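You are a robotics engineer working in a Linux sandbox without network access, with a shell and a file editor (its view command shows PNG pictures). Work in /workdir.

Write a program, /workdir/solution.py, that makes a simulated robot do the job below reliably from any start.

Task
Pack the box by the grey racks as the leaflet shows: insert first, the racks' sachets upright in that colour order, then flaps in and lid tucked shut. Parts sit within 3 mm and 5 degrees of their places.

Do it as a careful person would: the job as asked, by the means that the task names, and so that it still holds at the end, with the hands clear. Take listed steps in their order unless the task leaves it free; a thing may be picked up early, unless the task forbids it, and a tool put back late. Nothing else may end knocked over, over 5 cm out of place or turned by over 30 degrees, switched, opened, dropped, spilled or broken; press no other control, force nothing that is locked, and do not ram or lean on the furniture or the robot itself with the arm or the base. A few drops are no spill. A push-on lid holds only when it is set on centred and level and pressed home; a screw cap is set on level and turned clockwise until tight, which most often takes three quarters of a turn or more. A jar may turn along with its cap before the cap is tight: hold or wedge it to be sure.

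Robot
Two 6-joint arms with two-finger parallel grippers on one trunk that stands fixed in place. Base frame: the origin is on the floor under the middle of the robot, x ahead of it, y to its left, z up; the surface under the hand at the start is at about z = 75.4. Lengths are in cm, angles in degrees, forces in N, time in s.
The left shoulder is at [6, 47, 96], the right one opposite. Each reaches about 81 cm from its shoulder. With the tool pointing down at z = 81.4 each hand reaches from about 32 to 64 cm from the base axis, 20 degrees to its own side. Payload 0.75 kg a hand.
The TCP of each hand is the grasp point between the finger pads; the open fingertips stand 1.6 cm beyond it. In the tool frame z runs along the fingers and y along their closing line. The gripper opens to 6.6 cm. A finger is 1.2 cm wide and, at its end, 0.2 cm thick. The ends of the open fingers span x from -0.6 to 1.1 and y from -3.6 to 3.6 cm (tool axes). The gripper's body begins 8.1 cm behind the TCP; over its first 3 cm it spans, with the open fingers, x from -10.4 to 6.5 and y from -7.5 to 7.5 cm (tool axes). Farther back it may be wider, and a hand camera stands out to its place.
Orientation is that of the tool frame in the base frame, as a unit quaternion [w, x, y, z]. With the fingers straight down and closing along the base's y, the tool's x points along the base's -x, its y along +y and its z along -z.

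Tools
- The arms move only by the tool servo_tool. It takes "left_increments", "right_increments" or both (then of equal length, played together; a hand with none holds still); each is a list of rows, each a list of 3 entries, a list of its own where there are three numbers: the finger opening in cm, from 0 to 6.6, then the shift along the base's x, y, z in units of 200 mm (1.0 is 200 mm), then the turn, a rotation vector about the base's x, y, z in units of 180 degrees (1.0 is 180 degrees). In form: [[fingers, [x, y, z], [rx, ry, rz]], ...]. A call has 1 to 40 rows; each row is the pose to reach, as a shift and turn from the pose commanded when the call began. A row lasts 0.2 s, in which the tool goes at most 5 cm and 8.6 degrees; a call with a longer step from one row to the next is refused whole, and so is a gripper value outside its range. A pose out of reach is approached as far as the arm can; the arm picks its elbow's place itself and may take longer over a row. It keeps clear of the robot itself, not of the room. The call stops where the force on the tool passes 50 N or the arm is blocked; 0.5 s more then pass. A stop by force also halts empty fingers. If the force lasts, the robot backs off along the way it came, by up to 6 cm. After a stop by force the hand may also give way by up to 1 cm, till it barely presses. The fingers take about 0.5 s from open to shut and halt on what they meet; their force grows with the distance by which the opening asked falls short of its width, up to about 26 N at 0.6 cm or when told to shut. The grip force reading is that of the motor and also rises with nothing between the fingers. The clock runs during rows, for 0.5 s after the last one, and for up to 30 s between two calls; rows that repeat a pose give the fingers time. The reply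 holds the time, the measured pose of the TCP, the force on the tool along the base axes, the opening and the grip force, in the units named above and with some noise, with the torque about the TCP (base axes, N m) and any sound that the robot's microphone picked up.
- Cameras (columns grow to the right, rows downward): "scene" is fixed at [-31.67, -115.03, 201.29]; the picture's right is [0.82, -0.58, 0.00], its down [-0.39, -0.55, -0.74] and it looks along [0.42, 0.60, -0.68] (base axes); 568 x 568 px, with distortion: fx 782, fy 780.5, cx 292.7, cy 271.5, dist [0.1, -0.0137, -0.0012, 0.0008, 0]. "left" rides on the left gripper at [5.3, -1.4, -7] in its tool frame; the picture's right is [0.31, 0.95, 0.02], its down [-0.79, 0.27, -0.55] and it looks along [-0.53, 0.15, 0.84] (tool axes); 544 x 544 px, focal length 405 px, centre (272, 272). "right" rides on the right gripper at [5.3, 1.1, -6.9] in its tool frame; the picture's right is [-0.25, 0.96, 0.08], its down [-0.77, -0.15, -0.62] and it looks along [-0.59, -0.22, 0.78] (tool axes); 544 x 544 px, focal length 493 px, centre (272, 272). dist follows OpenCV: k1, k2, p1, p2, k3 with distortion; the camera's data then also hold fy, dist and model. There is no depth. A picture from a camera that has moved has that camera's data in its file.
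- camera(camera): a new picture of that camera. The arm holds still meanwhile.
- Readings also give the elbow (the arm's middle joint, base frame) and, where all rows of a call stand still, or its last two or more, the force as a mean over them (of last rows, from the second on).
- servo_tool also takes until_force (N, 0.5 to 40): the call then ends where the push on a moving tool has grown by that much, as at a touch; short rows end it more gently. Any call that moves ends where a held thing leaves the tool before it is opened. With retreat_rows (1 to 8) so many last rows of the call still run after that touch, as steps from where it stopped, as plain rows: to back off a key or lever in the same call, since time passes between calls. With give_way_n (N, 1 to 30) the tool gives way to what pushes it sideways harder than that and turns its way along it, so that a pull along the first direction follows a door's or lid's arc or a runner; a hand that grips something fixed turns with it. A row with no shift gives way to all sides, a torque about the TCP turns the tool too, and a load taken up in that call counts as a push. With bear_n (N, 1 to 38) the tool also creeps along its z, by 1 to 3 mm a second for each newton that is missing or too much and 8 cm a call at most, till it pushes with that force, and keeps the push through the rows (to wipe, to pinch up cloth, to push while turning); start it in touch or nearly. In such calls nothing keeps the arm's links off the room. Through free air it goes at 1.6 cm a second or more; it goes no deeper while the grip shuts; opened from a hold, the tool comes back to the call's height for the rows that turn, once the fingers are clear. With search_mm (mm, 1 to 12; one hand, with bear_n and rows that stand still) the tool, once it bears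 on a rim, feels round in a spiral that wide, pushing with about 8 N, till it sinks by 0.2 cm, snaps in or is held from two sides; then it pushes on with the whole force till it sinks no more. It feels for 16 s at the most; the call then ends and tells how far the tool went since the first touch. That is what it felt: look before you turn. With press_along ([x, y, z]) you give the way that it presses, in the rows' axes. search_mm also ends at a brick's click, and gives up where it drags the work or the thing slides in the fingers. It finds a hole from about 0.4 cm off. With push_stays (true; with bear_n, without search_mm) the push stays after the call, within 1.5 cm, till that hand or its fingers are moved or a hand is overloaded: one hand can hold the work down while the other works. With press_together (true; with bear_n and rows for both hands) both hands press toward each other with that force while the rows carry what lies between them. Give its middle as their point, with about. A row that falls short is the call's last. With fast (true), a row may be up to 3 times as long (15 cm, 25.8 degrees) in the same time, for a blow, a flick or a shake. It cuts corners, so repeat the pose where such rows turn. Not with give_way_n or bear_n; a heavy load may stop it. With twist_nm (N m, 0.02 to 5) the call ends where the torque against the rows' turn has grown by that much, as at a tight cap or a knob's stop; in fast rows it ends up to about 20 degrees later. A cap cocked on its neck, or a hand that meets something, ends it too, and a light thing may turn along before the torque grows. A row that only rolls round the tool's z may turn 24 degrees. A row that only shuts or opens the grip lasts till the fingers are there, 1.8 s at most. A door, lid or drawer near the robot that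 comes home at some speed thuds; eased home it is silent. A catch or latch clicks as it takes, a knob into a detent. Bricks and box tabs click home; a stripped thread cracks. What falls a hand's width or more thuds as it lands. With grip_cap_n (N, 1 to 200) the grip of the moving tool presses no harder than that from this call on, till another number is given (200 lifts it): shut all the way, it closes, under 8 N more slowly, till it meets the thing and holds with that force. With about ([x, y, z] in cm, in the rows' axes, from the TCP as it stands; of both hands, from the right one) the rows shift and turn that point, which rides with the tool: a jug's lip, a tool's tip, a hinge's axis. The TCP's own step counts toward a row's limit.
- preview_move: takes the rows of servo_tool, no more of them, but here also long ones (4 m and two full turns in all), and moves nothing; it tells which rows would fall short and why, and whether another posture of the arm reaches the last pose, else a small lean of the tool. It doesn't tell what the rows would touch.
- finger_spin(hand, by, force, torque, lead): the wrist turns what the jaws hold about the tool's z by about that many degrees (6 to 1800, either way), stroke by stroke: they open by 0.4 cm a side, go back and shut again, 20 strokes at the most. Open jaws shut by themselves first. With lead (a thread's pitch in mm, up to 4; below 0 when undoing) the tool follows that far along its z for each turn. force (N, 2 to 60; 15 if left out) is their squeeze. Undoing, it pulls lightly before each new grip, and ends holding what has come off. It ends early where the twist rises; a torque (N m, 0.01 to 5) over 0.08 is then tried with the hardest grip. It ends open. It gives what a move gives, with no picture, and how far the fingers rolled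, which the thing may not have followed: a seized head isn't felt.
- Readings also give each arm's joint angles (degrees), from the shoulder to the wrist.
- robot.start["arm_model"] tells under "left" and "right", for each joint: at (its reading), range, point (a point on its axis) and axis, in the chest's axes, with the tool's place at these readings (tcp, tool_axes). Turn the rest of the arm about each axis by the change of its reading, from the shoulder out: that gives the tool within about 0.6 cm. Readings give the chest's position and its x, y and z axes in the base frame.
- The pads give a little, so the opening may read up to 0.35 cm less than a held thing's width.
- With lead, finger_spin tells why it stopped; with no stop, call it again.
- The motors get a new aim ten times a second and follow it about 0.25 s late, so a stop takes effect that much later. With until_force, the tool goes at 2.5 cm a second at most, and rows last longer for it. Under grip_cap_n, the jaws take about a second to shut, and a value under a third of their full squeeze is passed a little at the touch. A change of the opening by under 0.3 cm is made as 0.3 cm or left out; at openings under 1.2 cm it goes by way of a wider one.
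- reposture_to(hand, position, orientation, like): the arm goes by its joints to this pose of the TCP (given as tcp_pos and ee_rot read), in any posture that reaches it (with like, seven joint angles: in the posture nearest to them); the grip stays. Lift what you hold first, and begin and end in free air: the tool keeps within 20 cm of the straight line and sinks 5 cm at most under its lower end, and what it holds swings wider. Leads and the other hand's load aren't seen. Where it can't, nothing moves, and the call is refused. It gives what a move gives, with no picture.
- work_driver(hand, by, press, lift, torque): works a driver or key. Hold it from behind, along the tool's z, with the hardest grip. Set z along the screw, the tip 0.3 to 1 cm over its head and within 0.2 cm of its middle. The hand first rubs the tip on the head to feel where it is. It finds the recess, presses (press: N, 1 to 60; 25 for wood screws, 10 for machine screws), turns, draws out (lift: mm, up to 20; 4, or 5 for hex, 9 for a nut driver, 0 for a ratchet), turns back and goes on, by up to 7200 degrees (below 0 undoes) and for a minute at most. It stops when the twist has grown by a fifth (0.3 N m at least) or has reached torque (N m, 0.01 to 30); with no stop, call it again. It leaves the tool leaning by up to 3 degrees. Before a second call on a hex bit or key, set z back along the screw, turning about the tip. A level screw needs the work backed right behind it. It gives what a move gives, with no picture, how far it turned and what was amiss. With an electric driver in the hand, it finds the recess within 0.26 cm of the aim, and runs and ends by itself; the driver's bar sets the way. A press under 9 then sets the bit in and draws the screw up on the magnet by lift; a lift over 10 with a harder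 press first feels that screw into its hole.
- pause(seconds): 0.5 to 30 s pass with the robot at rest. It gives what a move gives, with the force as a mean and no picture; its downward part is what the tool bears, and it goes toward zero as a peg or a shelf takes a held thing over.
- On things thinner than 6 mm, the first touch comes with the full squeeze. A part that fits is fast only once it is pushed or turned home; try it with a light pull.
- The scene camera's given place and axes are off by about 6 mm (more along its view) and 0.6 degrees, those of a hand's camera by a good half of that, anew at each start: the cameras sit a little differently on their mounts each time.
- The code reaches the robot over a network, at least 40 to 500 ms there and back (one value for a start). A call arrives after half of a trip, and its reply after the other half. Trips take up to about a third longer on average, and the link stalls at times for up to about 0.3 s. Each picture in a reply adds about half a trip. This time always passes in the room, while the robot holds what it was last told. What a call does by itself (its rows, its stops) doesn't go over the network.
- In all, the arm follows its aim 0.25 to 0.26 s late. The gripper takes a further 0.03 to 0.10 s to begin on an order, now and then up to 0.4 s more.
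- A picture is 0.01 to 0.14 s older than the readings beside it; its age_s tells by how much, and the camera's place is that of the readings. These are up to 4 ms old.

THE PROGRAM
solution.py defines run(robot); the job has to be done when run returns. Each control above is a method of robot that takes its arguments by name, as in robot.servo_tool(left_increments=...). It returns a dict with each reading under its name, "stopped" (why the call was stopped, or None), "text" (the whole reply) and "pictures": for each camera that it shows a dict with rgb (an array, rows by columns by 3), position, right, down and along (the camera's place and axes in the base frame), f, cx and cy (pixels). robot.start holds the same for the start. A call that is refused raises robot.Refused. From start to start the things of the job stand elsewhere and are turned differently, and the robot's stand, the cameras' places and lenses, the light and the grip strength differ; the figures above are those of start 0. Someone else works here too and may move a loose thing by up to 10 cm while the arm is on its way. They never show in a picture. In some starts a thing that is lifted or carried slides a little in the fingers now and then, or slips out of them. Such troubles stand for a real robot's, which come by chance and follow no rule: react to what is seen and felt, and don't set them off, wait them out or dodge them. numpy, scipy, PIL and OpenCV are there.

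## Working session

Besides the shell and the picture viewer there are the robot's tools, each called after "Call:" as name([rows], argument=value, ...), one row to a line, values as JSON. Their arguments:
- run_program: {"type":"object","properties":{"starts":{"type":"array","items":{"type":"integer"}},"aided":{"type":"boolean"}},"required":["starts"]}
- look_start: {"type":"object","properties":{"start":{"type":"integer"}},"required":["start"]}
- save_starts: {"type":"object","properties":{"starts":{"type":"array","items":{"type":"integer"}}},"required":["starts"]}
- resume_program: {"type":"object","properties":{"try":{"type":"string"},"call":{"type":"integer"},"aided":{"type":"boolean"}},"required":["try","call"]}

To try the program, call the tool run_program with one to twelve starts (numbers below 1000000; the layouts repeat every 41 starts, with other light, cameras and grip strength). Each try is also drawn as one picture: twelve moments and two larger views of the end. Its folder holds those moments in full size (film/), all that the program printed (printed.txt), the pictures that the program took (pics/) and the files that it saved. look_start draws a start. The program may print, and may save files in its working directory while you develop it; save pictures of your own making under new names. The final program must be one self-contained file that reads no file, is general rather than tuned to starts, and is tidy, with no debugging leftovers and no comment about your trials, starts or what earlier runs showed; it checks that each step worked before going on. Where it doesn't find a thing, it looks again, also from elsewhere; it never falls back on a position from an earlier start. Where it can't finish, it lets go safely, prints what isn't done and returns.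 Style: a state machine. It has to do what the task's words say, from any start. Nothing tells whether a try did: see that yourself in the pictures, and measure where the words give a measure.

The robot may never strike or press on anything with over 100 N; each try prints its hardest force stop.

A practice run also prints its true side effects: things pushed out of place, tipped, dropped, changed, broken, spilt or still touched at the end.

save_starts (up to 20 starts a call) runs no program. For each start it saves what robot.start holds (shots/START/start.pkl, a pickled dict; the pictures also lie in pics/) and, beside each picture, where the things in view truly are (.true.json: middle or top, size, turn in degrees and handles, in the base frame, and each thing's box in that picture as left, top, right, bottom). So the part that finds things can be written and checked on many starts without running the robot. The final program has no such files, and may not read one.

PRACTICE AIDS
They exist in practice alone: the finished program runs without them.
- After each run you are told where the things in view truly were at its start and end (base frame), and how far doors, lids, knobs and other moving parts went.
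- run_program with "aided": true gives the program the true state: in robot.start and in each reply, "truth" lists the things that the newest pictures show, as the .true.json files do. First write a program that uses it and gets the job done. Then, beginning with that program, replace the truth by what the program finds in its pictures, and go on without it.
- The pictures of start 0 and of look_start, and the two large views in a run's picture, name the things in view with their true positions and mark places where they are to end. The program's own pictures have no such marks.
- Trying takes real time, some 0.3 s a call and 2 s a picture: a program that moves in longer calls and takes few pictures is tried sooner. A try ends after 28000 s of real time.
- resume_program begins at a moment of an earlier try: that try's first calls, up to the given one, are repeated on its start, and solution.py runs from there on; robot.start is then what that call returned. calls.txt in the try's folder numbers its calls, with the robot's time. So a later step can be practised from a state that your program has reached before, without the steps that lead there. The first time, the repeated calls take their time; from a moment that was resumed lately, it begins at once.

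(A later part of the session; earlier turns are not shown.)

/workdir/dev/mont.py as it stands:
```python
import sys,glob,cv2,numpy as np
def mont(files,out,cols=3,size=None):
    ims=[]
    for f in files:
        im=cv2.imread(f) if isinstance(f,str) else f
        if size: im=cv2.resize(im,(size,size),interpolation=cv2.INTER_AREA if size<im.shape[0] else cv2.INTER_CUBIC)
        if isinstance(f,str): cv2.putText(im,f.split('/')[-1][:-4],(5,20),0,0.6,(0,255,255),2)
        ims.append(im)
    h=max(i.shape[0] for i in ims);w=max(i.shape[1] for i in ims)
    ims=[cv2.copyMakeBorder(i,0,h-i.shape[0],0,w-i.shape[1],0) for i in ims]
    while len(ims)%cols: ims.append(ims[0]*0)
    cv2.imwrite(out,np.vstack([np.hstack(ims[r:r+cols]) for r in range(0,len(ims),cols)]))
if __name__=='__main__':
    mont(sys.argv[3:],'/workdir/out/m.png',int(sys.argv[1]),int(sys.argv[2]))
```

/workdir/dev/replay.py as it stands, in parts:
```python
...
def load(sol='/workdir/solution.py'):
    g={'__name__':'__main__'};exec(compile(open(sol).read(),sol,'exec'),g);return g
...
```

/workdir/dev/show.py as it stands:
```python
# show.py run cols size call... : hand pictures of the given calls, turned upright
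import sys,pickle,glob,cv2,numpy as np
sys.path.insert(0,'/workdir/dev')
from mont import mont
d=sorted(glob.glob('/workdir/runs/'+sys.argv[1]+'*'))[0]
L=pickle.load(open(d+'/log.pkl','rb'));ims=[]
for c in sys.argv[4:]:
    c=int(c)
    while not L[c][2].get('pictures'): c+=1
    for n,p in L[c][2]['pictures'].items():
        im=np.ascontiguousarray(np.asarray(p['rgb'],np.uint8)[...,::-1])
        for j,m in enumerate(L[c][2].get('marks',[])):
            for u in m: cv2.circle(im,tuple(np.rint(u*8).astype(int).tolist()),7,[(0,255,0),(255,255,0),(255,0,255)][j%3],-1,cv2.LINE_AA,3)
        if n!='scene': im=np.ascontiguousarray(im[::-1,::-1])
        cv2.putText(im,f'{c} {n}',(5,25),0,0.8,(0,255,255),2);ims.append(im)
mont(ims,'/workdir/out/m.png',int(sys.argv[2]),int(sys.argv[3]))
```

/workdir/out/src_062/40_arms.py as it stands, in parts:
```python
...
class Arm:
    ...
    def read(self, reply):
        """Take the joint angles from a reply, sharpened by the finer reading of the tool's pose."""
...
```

```bash
cd /workdir && cat src/40_arms.py
```

```text
# ---------------------------------------------------------------- the robot

class Trouble(Exception):
    """A step did not work."""


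class Arm:
    """One arm's kinematics, its readings and the play that friction gives its joints."""

    JOINTS, WRIST_BEND = [0, 1, 3, 4, 5, 6], 4

    def __init__(self, start, hand):
        model = start["arm_model"][hand]
        chest = pose(Rotation.from_matrix(np.transpose(start["chest axes"])).as_rotvec(degrees=True),
                     start["chest position"])
        self.hand = hand
        self.home = np.array(model["at"])[self.JOINTS]
        self.range = np.array(model["range"])[self.JOINTS] + (2.5, -2.5)
        self.points = apply(chest, model["point"])[self.JOINTS]
        self.axes = unit(np.array(model["axis"])[self.JOINTS] @ chest[:3, :3].T)
        self.tool = chest @ pose(Rotation.from_matrix(np.transpose(model["tool_axes"])).as_rotvec(degrees=True),
                                 model["tcp"])
        self.shoulder, elbow, wrist = self.points[[1, 2, 4]]
        upper, outward = elbow - self.shoulder, unit((wrist - self.shoulder) * (1, 1, 0))
        self.upper, self.fore = norm(upper), norm(wrist - elbow)
        self.least_rise = np.arctan2(upper[2], upper @ outward) - np.radians(self.range[1, 1] - self.home[1])
        self.wrist = apply(inv(self.tool), wrist)
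        self.lead = np.zeros(6)
        self.opening = float(np.clip(start[hand + "_gripper_width"], 0, 6.6))
        self.mount = None
        self.read(start)

    def read(self, reply):
        """Take the joint angles from a reply, sharpened by the finer reading of the tool's pose."""
        joints = np.array(reply[self.hand + "_joint angles"])[self.JOINTS]
        T, J = self.forward(joints, slopes=True)
        weights = np.array([50, 50, 50, 8, 8, 8])
        A = np.vstack([J * weights[:, None], 20 * np.eye(6)])
        b = np.r_[np.concatenate(gap(T, read_pose(reply, self.hand))) * weights, np.zeros(6)]
        self.joints = joints + np.linalg.lstsq(A, b, rcond=None)[0]
        self.width = reply[self.hand + "_gripper_width"]
        self.squeezes = reply[self.hand + "_grip_force"] > 2 and self.width > 0.03
        self.reading = read_pose(reply, self.hand)

    def forward(self, joints, slopes=False):
        T, axes, points = np.eye(4), [], []
        for axis, point, angle in zip(self.axes, self.points, joints - self.home):
            axes.append(T[:3, :3] @ axis)
            points.append(apply(T, point))
            link = pose(axis * angle)
            link[:3, 3] = point - link[:3, :3] @ point
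            T = T @ link
        T = T @ self.tool
        if not slopes:
            return T
        return T, np.hstack([np.radians(np.cross(axes, T[:3, 3] - points)), axes]).T

    def inverse(self, goal, joints):
        """The joint angles near the given ones that reach the goal, or None."""
        weights = np.array([1, 1, 1, 0.3, 0.3, 0.3])
        for _ in range(40):
            T, J = self.forward(joints, slopes=True)
            error, J = np.concatenate(gap(T, goal)) * weights, J * weights[:, None]
            if norm(error) < 0.003:
                return joints
            step = np.linalg.solve(J.T @ J + 1e-5 * np.eye(6), J.T @ error)
            joints = np.clip(joints + step * min(1, 15 / np.abs(step).max()), *self.range.T)
        return None

    def slack(self, wrist):
        """How much farther out the wrist could be, the upper arm pointing at it as nearly as the shoulder allows."""
        out, up = norm((wrist - self.shoulder)[..., :2]), wrist[..., 2] - self.shoulder[2]
        rise = np.maximum(np.arctan2(up, out), self.least_rise)
        return self.fore - np.hypot(out - self.upper * np.cos(rise), up - self.upper * np.sin(rise))

    def slack_in_reach(self, T):
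        return self.slack(apply(T, self.wrist))

    def within_reach(self, T, pivot, slack):
        """The tool pose T, leant about the pivot by up to 20 degrees if the arm's reach demands it."""
        axis = unit(np.cross(apply(T, self.wrist) - pivot, self.shoulder - pivot))
        for _ in range(100):
            if self.slack_in_reach(T) > slack:
                break
            T = pose(0.2 * axis, pivot) @ shift(*-pivot) @ T
        return T

    def play(self, T):
        """How far each joint's aim must lead before it moves; the shoulder's grows with its load."""
        out = norm((apply(T, self.wrist) - self.shoulder)[:2])
        return np.array([0.07, max(0.4, 0.0235 * out), 0.35, 0.15, 0.15, 0.05])

    def aims(self, path):
        """Aims that lead each joint through the path of joint angles in spite of its play and its lag."""
        at, lead, step, aims = self.joints, self.lead, np.zeros(6), []
        for joints in path:
            if ((np.abs(step) > 2) & (step * (joints - at) < 0)).any():
                aims += [at + lead] * 2
            step = joints - at
            goes = (np.abs(step) > 0.08) | (step * lead > 1e-4)
            lead = np.where(goes, np.sign(step) * self.play(self.forward(joints)), lead)
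            if not aims and np.abs(lead - self.lead).max() > 0.5:
                aims.append(at + lead)
            at = np.where(goes, joints, at)
            aims.append(at + lead)
        return aims, lead


class World:
    """A Kalman filter over the arms' errors, the table's height, the scale and the things' places."""

    WOBBLE = np.array([0.07, 0.07, 0.05, 0.2, 0.2, 0.2])
    THINGS = ("box", "insert")

    def __init__(self, arms):
        self.arms = arms
        priors = {"table": ([75.2], [1.0]), "scale": ([1.0], [0.025])}
        for hand in HANDS:
            priors[hand, "joints"] = np.zeros(6), [0.6, 1.0, 1.2, 1.5, 2.5, 3.5]
            priors[hand, "base"] = np.zeros(3), [0.3, 0.3, 0.3]
            priors[hand, "wobble"] = np.zeros(6), self.WOBBLE
        for name in self.THINGS:
            priors[name] = np.zeros(3), [1, 1, 1]
        ends = np.cumsum([len(mean) for mean, _ in priors.values()])
        self.part = {key: slice(end - len(priors[key][0]), end) for key, end in zip(priors, ends)}
        self.x = np.concatenate([mean for mean, _ in priors.values()])
        self.P = spread(*np.concatenate([sigma for _, sigma in priors.values()]))

    @property
    def scale(self):
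        return self.x[self.part["scale"]][0]

    @property
    def table(self):
        return self.x[self.part["table"]][0]

    def thing(self, name, x=None):
        x = self.x if x is None else x
        px, py, yaw = x[self.part[name]]
        return pose((0, 0, yaw), (px, py, x[self.part["table"]][0]))

    def hand(self, hand, joints=None, x=None):
        """The true pose of a hand's tool."""
        x, arm = self.x if x is None else x, self.arms[hand]
        T = arm.forward((arm.joints if joints is None else joints) + x[self.part[hand, "joints"]])
        wobble = x[self.part[hand, "wobble"]]
        return moved(T, x[self.part[hand, "base"]] + wobble[:3], wobble[3:])

    def joints_for(self, hand, T, near):
        """The joint readings at which a hand is truly at T, or None."""
        offsets, base, wobble = (self.x[self.part[hand, key]] for key in ("joints", "base", "wobble"))
        arm, T = self.arms[hand], moved(T, -base - wobble[:3], -wobble[3:])
        joints = arm.inverse(arm.within_reach(T, apply(T, FINGERTIPS), 0.15), near + offsets)
        return None if joints is None else joints - offsets

    def camera(self, picture, x=None):
        return self.hand(picture.hand, picture.joints, x) @ self.arms[picture.hand].mount

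    def view(self, picture, T, x=None):
        """The pose T in a picture's camera axes, in nominal lengths."""
        x = self.x if x is None else x
        seen = inv(self.camera(picture, x)) @ T
        seen[:3, 3] /= x[self.part["scale"]][0]
        return seen

    def unview(self, picture, seen):
        T = seen.copy()
        T[:3, 3] *= self.scale
        return self.camera(picture) @ T

    def fade(self, key, keep, sigmas):
        part = self.part[key]
        self.P[part, :] *= keep
        self.P[:, part] *= keep
        self.P[part, part] += spread(*sigmas)

    def hand_went(self, hand, distance):
        keep = np.exp(-distance / 25)
        self.x[self.part[hand, "wobble"]] *= keep
        self.fade((hand, "wobble"), keep, self.WOBBLE * np.sqrt(1 - keep ** 2))

    def put(self, name, T, doubt):
        """Take a thing to be about at T, whatever was known of it."""
        self.x[self.part[name]] = T[0, 3], T[1, 3], yaw_of(T)
        self.fade(name, 0, (doubt, doubt, 5 * doubt))

    def loosen(self, name, doubt):
        self.fade(name, 1, (doubt, doubt, 5 * doubt))

    def expect(self, name, picture):
        """A thing's expected pose in a picture, its slopes by the state and its covariance."""
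        expected = self.view(picture, self.thing(name))
        A = np.zeros((6, len(self.x)))
        for key in ("table", "scale", name, *((picture.hand, k) for k in ("joints", "base", "wobble"))):
            for i in range(len(self.x))[self.part[key]]:
                x = self.x.copy()
                x[i] += 1e-3
                A[:, i] = difference(expected, self.view(picture, self.thing(name, x), x)) / 1e-3
        return expected, A, A @ self.P @ A.T + spread(0.03, 0.03, 0.04, 0.2, 0.2, 0.1)

    def measure(self, name, picture, shape, least=0.6, widths=(8, 5, 3, 2, 1.2), start=None):
        """Fit a thing in a picture and learn from it if the fit is good. Gives the fit, or None."""
        expected, A, cov = self.expect(name, picture)
        fit = fit_shape(picture, shape, expected, cov, widths, start)
        if fit.support < least or fit.change @ np.linalg.solve(cov, fit.change) > 60:
            return None
        gain = self.P @ A.T @ np.linalg.inv(cov)
        self.x += gain @ fit.change
        self.P -= gain @ (cov - fit.cov) @ gain.T
        self.P = (self.P + self.P.T) / 2
        return fit


class Rig:
    """Moves the hands to true poses and takes their pictures."""

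    def __init__(self, robot):
        self.robot = robot
        self.arms = {hand: Arm(robot.start, hand) for hand in HANDS}
        self.world = World(self.arms)

    def look(self, hand):
        arm = self.arms[hand]
        raw = self.robot.camera(camera=hand)["pictures"][hand]
        picture = Picture(raw, hand, arm.joints)
        if arm.mount is None:
            axes = Rotation.from_matrix(np.column_stack([raw["right"], raw["down"], raw["along"]]))
            given = inv(arm.reading) @ pose(axes.as_rotvec(degrees=True), raw["position"])
            arm.mount = camera_on_hand(picture, given, arm.width)
            if arm.mount is None:
                raise Trouble(f"the {hand} camera doesn't show its fingers")
        for piece in FINGER_PIECES:
            for corners in both_sides([np.add(piece, [0, arm.width / 2, 0])]):
                picture.cover(apply(inv(arm.mount), corners))
        return picture

    def path(self, hand, poses, speed):
        """Joint angles, one set a row, along straight lines through the poses; None if out of reach."""
        here, joints, path = self.world.hand(hand), self.arms[hand].joints, []
        for goal in poses:
            by, turn = gap(here, goal)
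            rows = int(np.ceil(max(norm(by) / (0.2 * speed), norm(turn) / min(7.0, 0.6 * speed + 1), 1e-6)))
            for part in np.arange(1, rows + 1) / rows:
                joints = self.world.joints_for(hand, moved(here, part * by, part * turn), joints)
                if joints is None:
                    return None
                path.append(joints)
            here = goal
        return path

    def go(self, hand, *poses, **how):
        return self.go_both({hand: poses}, **how)

    def go_both(self, routes, speed=16.0, opening=None, rest=1, touching=False, **options):
        """Take each hand through its poses. Gives the reason if the robot stopped early."""
        aimed, leads, before = {}, {}, {}
        for hand, poses in routes.items():
            arm, path = self.arms[hand], self.path(hand, poses, speed)
            if path is None:
                raise Trouble(f"a place is out of the {hand} hand's reach")
            aims, leads[hand] = arm.aims(path)
            aimed[hand] = self.within_row_limits(arm, [arm.joints + arm.lead] + aims)
            before[hand] = arm.joints
            arm.opening = arm.opening if opening is None else float(opening)
        length = max(len(aims) for aims in aimed.values()) + rest
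        stopped = None
        for first in range(0, length - 1, 40):
            rows = {}
            for hand, aims in aimed.items():
                arm = self.arms[hand]
                base, *goals = [arm.forward(aims[min(i, len(aims) - 1)]) for i in range(first, min(first + 41, length))]
                rows[hand + "_increments"] = [[arm.opening, (by / 20).tolist(), (turn / 180).tolist()]
                                              for by, turn in (gap(base, goal) for goal in goals)]
            reply = self.robot.servo_tool(**rows, **options)
            for arm in self.arms.values():
                arm.read(reply)
            stopped = reply["stopped"] or ("a row fell short" if "hand out of reach" in reply["text"] else None)
            if stopped:
                break
        for hand, aims in aimed.items():
            arm = self.arms[hand]
            behind, play = aims[-1] - arm.joints, arm.play(arm.reading)
            went = arm.joints - before[hand]
            if stopped:
                arm.lead = np.zeros(6)
            elif touching:
                arm.lead = behind
            else:
                far = np.ptp(aims, axis=0) > 2 * play + 0.5
                slid = np.abs(went) > np.where(np.sign(went) * behind > -0.3 * play, 0.12, 0.3)
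                arm.lead = np.select([far, slid], [leads[hand], np.sign(went) * play], behind).clip(-play, play)
            self.world.hand_went(hand, np.abs(went).max())
        return stopped

    @staticmethod
    def within_row_limits(arm, aims):
        out = aims[:1]
        for a, b in zip(aims, aims[1:]):
            by, turn = gap(arm.forward(a), arm.forward(b))
            out += list(np.linspace(a, b, int(max(norm(by) / 4.6, norm(turn) / 8.0, np.abs(b - a).max() / 15)) + 2)[1:])
        return out

    def move(self, hand, *poses, **how):
        stopped = self.go(hand, *poses, **how)
        if stopped:
            raise Trouble(f"the {hand} hand was stopped: {stopped}")

    def bend_wrist(self, hand):
        """Bend a wrist that is straight or bent backward the usual way, lest the next path turn it over."""
        arm = self.arms[hand]
        if arm.joints[Arm.WRIST_BEND] < 4:
            like = np.r_[arm.joints[:3], 0, 12, wrap(arm.joints[3] + arm.joints[5])]
            turn = np.roll(Rotation.from_matrix(arm.forward(like)[:3, :3]).as_quat(), 1)
            arm.read(self.robot.reposture_to(hand=hand, position=(arm.reading[:3, 3] + (0, 0, 3)).tolist(),
                                             orientation=turn.tolist(), like=np.insert(like, 2, 0).tolist()))
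            arm.lead = np.zeros(6)
            note('  BENT', hand, like, arm.joints)  #D

    def lift(self, hand, height, **how):
        """Raise a hand; one that was pressing on something takes more than one go."""
        goal = moved(self.world.hand(hand), (0, 0, height))
        for _ in range(4):
            self.move(hand, goal, **how)
            if goal[2, 3] - self.world.hand(hand)[2, 3] < 0.3 + 0.1 * height:
                return
            note('  RELIFT', float(height), float(goal[2, 3] - self.world.hand(hand)[2, 3]))  #D

    def settle(self, hand, goal, within, hop=1.4):
        """Come down on the goal, and again from above until the hand is there: short steps are followed poorly.

        Part of each miss is chance, so only part of it is made up for. Gives the last miss."""
        aim, held_up = goal, 0
        for hops in range(7):
            self.move(hand, *[moved(aim, (0, 0, hop))] * (hops > 0), aim, speed=4.5, rest=0)
            by, _ = gap(goal, self.world.hand(hand))
            aim, miss = moved(goal, 0.35 * by.clip(-0.5, 0.5) * (1, 1, hops > 0)), apply(rot_z(-yaw_of(goal)), by)
            note('  settle', hand[0], hops, miss)  #D
            held_up += miss[2] > 0.7
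            if held_up == 2 or (np.abs(miss) < np.multiply(within, 1 + 0.12 * hops)).all():
                break
        return miss

    def grip(self, hand, opening, **options):
        """Work the fingers with the arm at rest. Gives the opening that they reach."""
        self.go(hand, opening=opening, rest=3, touching=True, **options)
        return self.arms[hand].width
```

```bash
cd /workdir && for d in runs/0[3-6]*; do [ -f $d/notes.txt ] || continue; awk -v d=$d '/== /{st=$0} /STOPPED.*held thing/{ if (st !~ /lid|flap/) print d, st, "|", $0}' $d/notes.txt | cut -c1-150; done; ls runs | wc -l; python3 - <<'E'
import glob,re
n=0
for d in sorted(glob.glob('/workdir/runs/0[3-6]*')):
    try: N=open(d+'/notes.txt').read()
    except: continue
    if N.count('== take_sachet')>=8: n+=1
print(n)
E
```

```text
runs/043_start0 [35 55s] == place_box | [43 69s] STOPPED stopped in row 8 (left hand): the held thing left the tool; the commanded pose is now the mea
runs/043_start10 [39 75s] == place_box | [46 91s] STOPPED stopped in row 2 (left hand): the held thing left the tool; the commanded pose is now the me
runs/053_start90 [51 94s] == take_insert | [63 115s] STOPPED stopped in row 6 (left hand): the held thing left the tool; the commanded pose is now the
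runs/059_start94 [305 543s] == take_sachet 6 right | [316 565s] STOPPED stopped in row 3 (right hand): the held thing left the tool; the commanded pos
runs/062_start235 [66 122s] == set_insert | [69 130s] STOPPED stopped in row 11 (left hand): the held thing left the tool; the commanded pose is now t
runs/062_start237 [114 202s] == take_sachet 1 right | [124 223s] STOPPED stopped in row 4 (right hand): the held thing left the tool; the commanded po
166
52
```

```bash
cd /workdir && python3 - <<'E'
import pickle,numpy as np
np.set_printoptions(precision=2,suppress=True,linewidth=200)
for r in ('233','235'):
    L=pickle.load(open(f'runs/062_start{r}/log.pkl','rb'))
    n,k,rep=L[69]
    p0=np.array(L[67][2]['left_tcp_pos'])
    print(r,p0, L[67][2]['right_tcp_pos'])
    for row in k['left_increments']: print('  ',p0+20*np.array(row[1]),np.array(row[2])*180)
    print(rep['text'][:600])
E
python3 dev/show.py 062_start235 3 520 68 78 81
```

```text
233 [48.82 22.95 88.89] [36.73, -8.05, 94.54]
   [48.81 22.96 89.35] [-0.01 -0.01  0.  ]
   [45.93 21.91 88.94] [0.59 0.3  0.85]
   [43.33 20.59 88.92] [0.6  0.2  1.75]
   [40.73 19.27 88.91] [0.59 0.09 2.65]
   [38.12 17.94 88.9 ] [ 0.58 -0.02  3.55]
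   [35.52 16.61 88.9 ] [ 0.55 -0.13  4.44]
   [32.92 15.27 88.91] [ 0.52 -0.23  5.34]
   [30.4  13.74 87.97] [1.5  0.08 6.22]
   [30.4  13.74 87.97] [1.5  0.08 6.22]
   [30.4  13.74 87.97] [1.5  0.08 6.22]
   [31.78 11.49 87.85] [1.5  0.26 8.02]
   [33.16  9.19 87.75] [1.54 0.2  9.6 ]
   [34.53  6.89 87.64] [ 1.58  0.14 11.19]
   [35.91  4.6  87.53] [ 1.62  0.09 12.78]
   [35.91  4.6  87.53] [ 1.62  0.09 12.78]
   [35.91  4.6  87.53] [ 1.62  0.09 12.78]
time_s: 146.8
left_tcp_pos: [35.97, 4.58, 89.08]
left_ee_rot: [0.23, -0.08, 0.968, 0.053]
left_wrist_force: [-7.0, 17.1, -1.5]
left_mean force: [-7.69, 15.99, -1.16]
left_moment: [-0.3, -0.21, -0.19]
left_gripper_width: 5.44
left_grip_force: 6.8
left_joint angles: [64.8, 34.4, 0.0, 76.3, -29.3, 68.4, 85.0]
left_elbow: [15.3, 27.19, 117.4]
right_tcp_pos: [36.73, -8.05, 94.54]
right_ee_rot: [-0.096, 0.828, -0.528, -0.16]
right_wrist_force: [-12.7, -12.1, -3.4]
right_mean force: [-13.0, -11.11, -2.48]
right_moment: [0.08, -0.27, -0.09]
right_gripper_width: 6.59
right_grip_force: 0.2
right_joint a
235 [50.69 16.65 89.04] [37.01, -17.42, 89.88]
   [50.64 16.69 91.49] [-0.01 -0.   -0.03]
   [50.6  16.72 93.93] [-0.01 -0.   -0.06]
   [50.55 16.76 96.37] [-0.01 -0.   -0.1 ]
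   [50.51 16.8  98.81] [-0.01 -0.01 -0.13]
   [49.26 14.42 96.68] [ 1.82  1.48 -2.16]
   [47.87 12.05 96.66] [ 1.93  1.47 -4.24]
   [46.47  9.68 96.64] [ 2.05  1.45 -6.32]
   [45.08  7.32 96.61] [ 2.17  1.44 -8.41]
   [43.7   4.97 96.58] [  2.15   1.33 -10.43]
   [42.21  2.55 96.49] [  1.96   1.58 -12.68]
   [40.81  0.19 96.45] [  1.93   1.54 -14.78]
   [39.41 -2.16 96.4 ] [  1.9    1.49 -16.89]
   [39.41 -2.16 96.4 ] [  1.9    1.49 -16.89]
   [39.41 -2.16 96.4 ] [  1.9    1.49 -16.89]
   [39.42 -1.98 95.71] [  0.26  -0.01 -16.86]
   [39.44 -2.01 92.88] [  1.33   0.73 -16.84]
   [39.37 -1.9  90.04] [  2.36   1.51 -16.84]
   [39.32 -1.82 87.04] [  2.36   1.53 -16.82]
   [39.32 -1.82 87.04] [  2.36   1.53 -16.82]
time_s: 129.5
left_tcp_pos: [42.78, 2.22, 98.6]
left_ee_rot: [0.218, -0.011, 0.976, 0.01]
left_wrist_force: [5.3, -8.9, 3.9]
left_moment: [0.32, 0.08, 0.12]
left_gripper_width: 3.37
left_grip_force: 0.1
left_joint angles: [58.0, 38.6, 0.0, 49.5, -22.2, 79.9, 60.9]
left_elbow: [18.4, 27.19, 115.71]
right_tcp_pos: [37.02, -17.43, 89.88]
right_ee_rot: [-0.178, 0.689, -0.665, -0.229]
right_wrist_force: [-2.0, -1.8, -1.0]
right_moment: [-0.01, -0.2, -0.1]
right_gripper_width: 6.57
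right_grip_force: 0.0
right_joint angles: [29.7, 13.8, 0.0, 111.2, 42.4, 50.0, -89.0]
right_elbow: [17.32, -40.59, 123.
```

View /workdir/out/m.png

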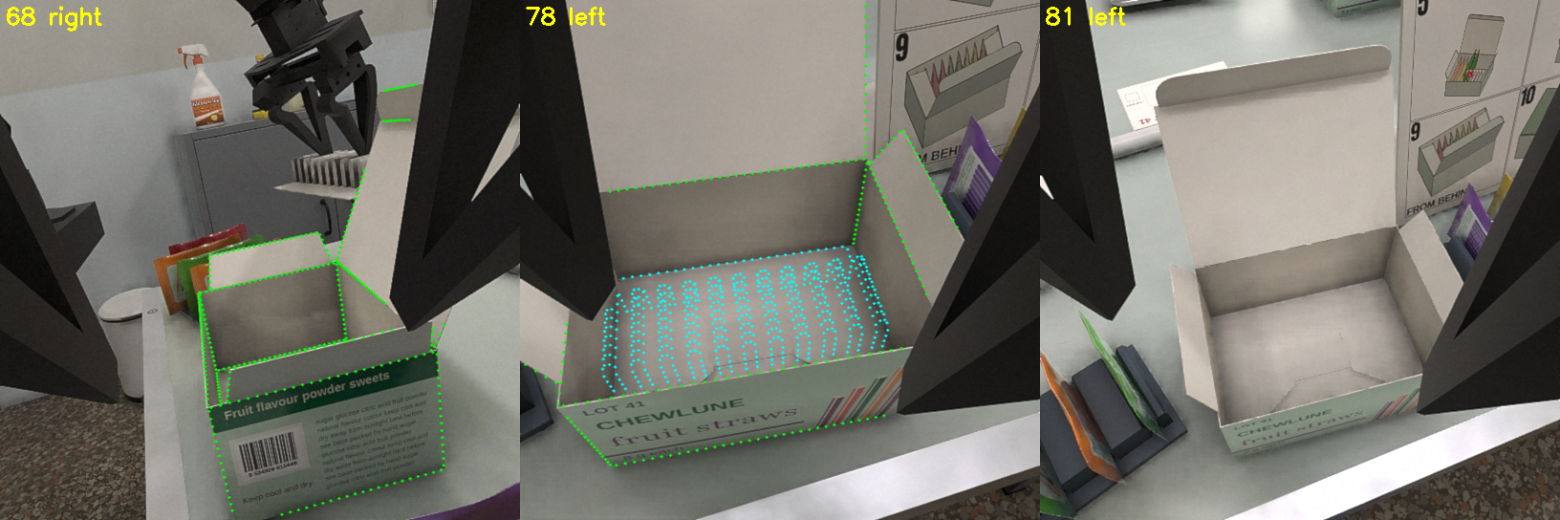

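```bash
cd /workdir && grep -n "TROUBLE\|==" runs/062_start239/notes.txt | sed -n '22,50p' | cut -c1-150; awk -F'[][ ]' '$2>=205 && $2<=232' runs/062_start239/notes.txt | cut -c1-200; echo; awk -F'[][ ]' '$2>=120 && $2<=140' runs/062_start237/notes.txt | cut -c1-200
```

```text
165:[183 361s] == release_sachet 2 left
167:[187 368s] == check_sachet 2 left
175:[192 375s] == place_box 2 left
176:[192 375s] == take_sachet 3 left
181:[203 399s] == aim_sachet 3 left
190:[210 410s] == set_sachet 3 left
199:[217 424s] == release_sachet 3 left
201:[221 431s] == check_sachet 3 left
207:[225 438s] TROUBLE the box can't be seen
208:[225 438s] == recover 3 left
210:[231 454s] == place_box 3 left
211:[231 454s] == check_sachet 3 left
217:[235 462s] TROUBLE the box can't be seen
218:[235 462s] == recover 3 left
220:[241 476s] == place_box 3 left
221:[241 476s] == check_sachet 3 left
227:[245 485s] TROUBLE the box can't be seen
228:[245 485s] == recover 3 left
230:[251 498s] == place_box 3 left
231:[251 498s] == check_sachet 3 left
237:[255 506s] TROUBLE the box can't be seen
238:[255 506s] == recover 3 left
240:[261 520s] == place_box 3 left
241:[261 520s] == check_sachet 3 left
247:[265 528s] TROUBLE the box can't be seen
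248:[265 528s] == recover 3 left
250:[271 542s] == place_box 3 left
251:[271 542s] == check_sachet 3 left
257:[275 550s] TROUBLE the box can't be seen
[205 402s]   measure box right 0.86 373 [-0.05 -0.    0.01 -0.11  0.07 -0.03] -> [43.98  1.17  3.82] z 75.95 k 0.968
[207 407s]   settle l 0 [0.03 0.18 0.17]
[208 407s]   measure box right 0.85 295 [ 0.03  0.    0.01 -0.06 -0.   -0.01] -> [43.98  1.17  3.82] z 75.95 k 0.968
[208 407s]   held 0.64 0.87 [ 0.11 -0.08 -0.22 -0.95 -0.01 -3.65]
[208 407s]   HANG [-0.07  0.    0.18] bot [0.11] top [-0.11  0.2 ]
[210 410s]   measure box right 0.89 273 [-0.04  0.02  0.06 -0.04  0.06 -0.01] -> [43.97  1.17  3.8 ] z 75.96 k 0.968
[210 410s]   held 0.82 0.87 [-0.04 -0.04  0.04  0.2  -0.05  0.26]
[210 410s]   HANG [-0.02  0.06  0.16] bot [0.17] top [-0.02  0.24]
[210 410s] == set_sachet 3 left
[212 414s]   settle l 0 [-0.01 -0.01 -0.15]
[212 414s]   HANG [-0.04  0.1   0.17] bot [0.24] top [0.01 0.25]
[213 416s]   settle l 0 [-0.06  0.17  0.1 ]
[214 418s]   settle l 1 [-0.07  0.23 -0.03]
[215 420s]   settle l 2 [ 0.14  0.   -0.09]
[216 422s]   settle l 3 [ 0.23  0.   -0.12]
[217 424s]   settle l 4 [-0.03 -0.07  0.09]
[217 424s]   TRACE low ctl [ 0.02 -0.31  0.14] roll 3 true [ 0.03 -0.05  3.51   nan] prev [-0.08 -6.52] [43.5, 1.3, 78.8] -86.00 0
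[217 424s] == release_sachet 3 left
[220 429s]   TRACE test ctl [ 0.07 -0.55  2.8 ] roll 3 true [-0.07 -0.05  3.31 -5.53] prev [-0.08 -6.52] [43.5, 1.3, 78.8] -86.00 0
[221 431s] == check_sachet 3 left
[223 433s]   measure box left 0.76 273 [ 0.1  -0.02 -0.   -0.1  -0.16  0.06] -> [44.01  1.17  3.85] z 75.95 k 0.968
[223 433s]   ribs 0.79 315 [-0.04 -0.04  0.    0.   -0.01 -0.  ]
[225 438s]   measure box left FAIL -> [44.01  1.17  3.85] z 75.95 k 0.968
[225 438s]   measure box left FAIL -> [44.01  1.17  3.85] z 75.95 k 0.968
[225 438s]   search box 0.65
[225 438s] TROUBLE the box can't be seen
[225 438s] == recover 3 left
[230 450s]   measure box left 0.76 392 [ 0.05 -0.05 -0.01 -0.19 -0.05 -0.07] -> [44.05  1.17  3.78] z 75.95 k 0.967
[231 454s] == place_box 3 left
[231 454s] == check_sachet 3 left

[122 219s]   settle r 0 [-0.06 -0.03 -0.14]
[123 221s]   pitch 35 width 0.25
[124 223s] STOPPED stopped in row 4 (right hand): the held thing left the tool; the commanded pose is now the measured one
[124 223s] TEXT stopped in row 4 (right hand): the held thing left the tool; the commanded pose is now the measured one
[124 223s] TROUBLE the right hand was stopped: stopped in row 4 (right hand): the held thing left the tool; the commanded pose is now the measured one
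[124 223s] == recover 1 right
[130 235s]   measure box left 0.87 375 [-0.09  0.01  0.02 -0.01  0.16 -0.07] -> [41.99  0.16 -0.74] z 74.53 k 0.996
[131 239s] == place_box 1 right
[131 239s] == check_sachet 1 right
[133 243s]   measure box right 0.87 190 [ 0.07  0.13 -0.01 -0.06 -0.11 -0.12] -> [42.02  0.25 -0.85] z 74.52 k 0.997
[133 243s]   ribs 0.86 373 [ 0.02 -0.01  0.02 -0.02 -0.02  0.05]
[135 248s]   measure box right 0.88 152 [ 0.05 -0.02 -0.01 -0.12 -0.17 -0.17] -> [42.03  0.25 -0.92] z 74.52 k 0.997
[136 248s]   measure box left FAIL -> [42.03  0.25 -0.92] z 74.52 k 0.997
[136 248s]   measure box left FAIL -> [42.03  0.25 -0.92] z 74.52 k 0.997
[136 248s]   search box 0.50
[136 248s]   ENDS [np.float64(0.14482758620689656), None] B [0.42]
[136 248s]   TOP 1 [0.11 0.65] q [0.12 0.42] true [nan nan nan nan] ins [ 0.06 -0.05]
[136 248s] == place_box 1 right
[136 248s] == take_sachet 2 left
[139 257s]   sight 0.73 [-0.08  0.08  0.   -0.    0.   -1.  ]
```

```bash
cd /workdir && cat src/20_shapes.py
```

```text
# ---------------------------------------------------------------- the things' shapes
# Sizes are nominal: the common scale of box, insert, racks and sachets is measured.
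# Box axes: origin in the middle of its foot, x toward the lid's hinge, y to the left.

BOX_X, BOX_Y, BOX_Z = 5.2, 6.98, 6.6
LID_HINGE = np.array([5.21, 0.0, 6.75])
LID_LENGTH, TUCK_LENGTH, FLAP_LENGTH = 10.17, 1.93, 2.5
LID_OPEN, TUCK_OPEN, FLAP_OPEN = 115.0, 37.0, 118.0
RIB_PITCH, RIB_X, RIB_FLANK, RIB_TOP = 1.268, 2.2, 2.39, 2.7
INSERT_X, INSERT_Y = 4.88, 6.69
SACHET_X, SACHET_HEIGHT = 4.62, 5.9
RACK_FLOOR, RACK_PITCH, BOX_FLOOR, SEAT_FLOOR = 0.82, 3.09, 0.16, 0.35
HUES = {"red": 1, "orange": 23, "yellow": 48, "green": 105, "purple": -78}
LEAFLET_Y, LEAFLET_TOP, LEAFLET_LEAN = 21.2, 30.6, 15.0
LEAFLET_CELL, LEAFLET_ROWS = 10.3, (27.5, 18.5, 9.55)


class Shape:
    """Straight edges to look for, and the parallelograms that may hide them."""

    def __init__(self, edges, faces=(), step=0.4):
        self.edges = edges = np.asarray(edges, float)
        span = edges[:, 1] - edges[:, 0]
        counts = np.maximum(1, np.rint(norm(span) / step)).astype(int)
        self.edge = np.repeat(np.arange(len(edges)), counts)
        part = np.concatenate([(np.arange(n) + 0.5) / n for n in counts])
        self.points = edges[self.edge, 0] + part[:, None] * span[self.edge]
        self.along = unit(span)[self.edge]
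        self.faces = faces = np.asarray(faces, float).reshape(-1, 3, 3)
        u, v = faces[:, 1] - faces[:, 0], faces[:, 2] - faces[:, 0]
        self.corners = faces[:, 0]
        self.to_face = np.linalg.inv(np.stack([u, v, unit(np.cross(u, v))], 2))

    def hides(self, points, eye):
        a = np.einsum("fij,nfj->nfi", self.to_face, points[:, None] - self.corners)
        b = np.einsum("fij,fj->fi", self.to_face, eye - self.corners)
        beyond = (a[..., 2] * b[:, 2] < 0) & (np.abs(a[..., 2]) > 0.07)
        hit = a[..., :2] + a[..., 2:] / (a[..., 2:] - b[:, 2:] + 1e-12) * (b[:, :2] - a[..., :2])
        return (beyond & ((hit > 0) & (hit < 1)).all(-1)).any(1)


def both_sides(items):
    items = np.asarray(items, float)
    return list(items) + list(items * [1, -1, 1])


def lid_pose(angle):
    """Axes of the lid in the box: origin on the hinge, the lid lying along -x."""
    return pose((0, angle, 0), LID_HINGE)


def tuck_pose(angle, bend):
    """Axes of the tuck flap in the box: origin on its crease, the flap lying along -x."""
    return lid_pose(angle) @ pose((0, -bend, 0), (-LID_LENGTH, 0, 0))


def flap_parts(side, angle):
    y = side * (BOX_Y - FLAP_LENGTH * np.cos(np.radians(angle)))
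    z = BOX_Z + FLAP_LENGTH * np.sin(np.radians(angle))
    a, b, c, d = [-4.32, side * BOX_Y, 6.55], [-3.85, y, z], [4.52, y, z], [4.92, side * BOX_Y, 6.55]
    return [[a, b], [b, c], [c, d]], [[a, d, [a[0], y, z]]]


def lid_parts(angle, bend):
    hinge = LID_HINGE + [0, 6.88, 0]
    crease, tip, far = apply(tuck_pose(angle, bend), [[0, 6.9, 0], [-TUCK_LENGTH, 5.8, 0], [-TUCK_LENGTH, 6.9, 0]])
    flip = np.array([1, -1, 1])
    return (both_sides([[hinge, crease]]) + [[crease, crease * flip], [tip, tip * flip]],
            [[hinge, hinge * flip, crease], [crease, crease * flip, far]])


def lid_shape(bend):
    """The lid in its own axes."""
    return Shape(*(apply(inv(lid_pose(0)), parts) for parts in lid_parts(0, bend)), step=0.25)


BOX_WALLS = [np.multiply(wall, [BOX_X * side, BOX_Y * side, BOX_Z]) for side in (1, -1)
             for wall in ([[1, -1, 0], [1, 1, 0], [1, -1, 1]], [[-1, 1, 0], [1, 1, 0], [-1, 1, 1]])]


def box_shape(empty=False, lid=(LID_OPEN, TUCK_OPEN), flaps=(FLAP_OPEN, FLAP_OPEN)):
    """The box; a lid or flaps given as None are left out."""
    x, y, z = BOX_X, BOX_Y, BOX_Z
    edges = [[[-5.12, -y, z], [-5.12, y, z]], [[x, -y, 6.7], [x, y, 6.7]], [[-x, -y, 0], [-x, y, 0]]]
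    edges += both_sides([[[-x, y, 6.55], [x, y, 6.55]], [[-x, y, 0], [-5.12, y, z]], [[x, y, 0], [x, y, z]],
                         [[-x, y + 0.08, 0.05], [x, y + 0.08, 0.05]]])
    faces = list(BOX_WALLS)
    if empty:
        edges += [[[x, -y, 0.1], [x, y, 0.1]]] + both_sides([[[-x, y - 0.08, 0.15], [x, y - 0.08, 0.15]]])
    parts = [flap_parts(side, angle) for side, angle in zip((1, -1), flaps or ())]
    for more_edges, more_faces in parts + ([lid_parts(*lid)] if lid else []):
        edges += more_edges
        faces += more_faces
    return Shape(edges, faces)


def insert_shape(in_box=False):
    edges, faces = [], []
    for y, s in itertools.product(RIB_PITCH * np.arange(-5, 6), (1, -1)):
        top, flank, x = y + s * 0.11, y + s * 0.275, RIB_X
        edges += [[[-x, top, RIB_TOP], [x, top, RIB_TOP]], [[-x, flank, RIB_FLANK], [x, flank, RIB_FLANK]]]
        edges += [[[end, flank, 0.3], [end, flank, RIB_FLANK]] for end in (x, -x)]
        faces += [[[-x - 0.02, flank, 0], [x + 0.02, flank, 0], [-x - 0.02, flank, RIB_FLANK]],
                  [[-x, flank, RIB_FLANK], [x, flank, RIB_FLANK], [-x, top, RIB_TOP]]]
    for x in (INSERT_X, -INSERT_X):
        edges += [[[x, -INSERT_Y, 0.05], [x, INSERT_Y, 0.05]]]
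        edges += both_sides([[[x, INSERT_Y, 0.05], [np.sign(x) * RIB_X, INSERT_Y, 0.05]]])
    return Shape(edges, faces + (BOX_WALLS if in_box else []), 0.5)


def on_leaflet(points):
    """Points on the leaflet's face, given as (to the left, up), in the axes of its foot."""
    return apply(rot_y(LEAFLET_LEAN), np.insert(np.asarray(points, float), 0, 0, axis=-1))


def leaflet_shape():
    edges = [[[left, 0.8], [left, LEAFLET_ROWS[0]]] for left in LEAFLET_CELL * np.arange(-1, 2)]
    edges += [[[left, 0], [left, LEAFLET_TOP]] for left in (LEAFLET_Y, -LEAFLET_Y)]
    edges += [[[20.5, up], [-20.5, up]] for up in (0, LEAFLET_TOP) + LEAFLET_ROWS]
    return Shape(on_leaflet(edges), step=0.8)


def rack_seat(slot):
    """A sachet's pose in its rack. A sachet's origin is the middle of its top edge."""
    return shift(0, (2 - slot) * RACK_PITCH, RACK_FLOOR + SACHET_HEIGHT)


def box_seat(slot):
    return shift(0, (4.5 - slot) * RIB_PITCH, SEAT_FLOOR + SACHET_HEIGHT)


def sachet_shape():
    """A sachet's outline, whose long edges lie a little within its corners."""
    a, b, c, d = ([x * SACHET_X, 0, z] for x, z in ((-1, -5.8), (-1, -0.1), (1, -0.1), (1, -5.8)))
    return Shape([[a, b], [b, c], [c, d], [d, a]], step=0.3)


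def finger_shape(opening):
    """The fingers' outline in tool axes, running so that the finger is always on the same side."""
    edges = np.array([[[1.203, 1.189, -0.6], [0.757, 0.231, 1.6]],
                      [[0.757, 0, 1.6], [-0.211, 0, 1.6]],
                      [[-0.211, 0, 1.6], [-1.502, 0.357, -2.0]]]) + [0, opening / 2, 0]
    return Shape(list(edges) + list(edges[:, ::-1] * [1, -1, 1]), step=0.15)


# Two convex pieces of a finger, from its gripping face outward (tool axes).
FINGER_PIECES = (
    [[0.76, 0, 1.6], [0.76, 0.23, 1.6], [-0.21, 0, 1.6], [1.85, 0.1, -3.7], [1.85, 2.55, -3.7], [-2.1, 0.5, -3.7]],
    [[1.9, 0.2, -3.4], [1.9, 3.2, -3.4], [-2.1, 0.5, -3.7], [2.4, 0.4, -6.5], [2.4, 3.6, -6.5], [-3.3, 0.85, -7.0]],
)
FINGERTIPS = np.array([0.27, 0, 1.6])
FINGER_BACK = np.array([[0.76, 0.23, 1.6], [1.85, 2.55, -3.7]])

EMPTY_BOX = box_shape(empty=True)
OPEN_BOX = box_shape()
BOX_AND_LID = box_shape(flaps=None)
BARE_BOX = box_shape(lid=None, flaps=None)
BOX_BODY = Shape(box_shape(lid=None, flaps=None).edges, box_shape(lid=(12, TUCK_OPEN), flaps=None).faces)
INSERT = insert_shape()
RIBS = insert_shape(in_box=True)
LEAFLET = leaflet_shape()
SACHET = sachet_shape()
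SACHET_BORDER = lattice(np.linspace(-4, 4, 30), 0, [-0.25, -0.45])
SACHET_BODY = lattice([-SACHET_X, SACHET_X], [-0.4, 0.4], [0, -SACHET_HEIGHT])

# Where the repeating edges of insert and leaflet would go on, had they been counted wrongly.
PAST_INSERT = Shape(both_sides([[[-RIB_X, y, RIB_TOP], [RIB_X, y, RIB_TOP]] for y in 6 * RIB_PITCH + np.array([-0.1, 0.2])]))
PAST_LEAFLET = Shape(both_sides(on_leaflet([[[23, up], [30, up]] for up in (0,) + LEAFLET_ROWS])), step=1.5)
```

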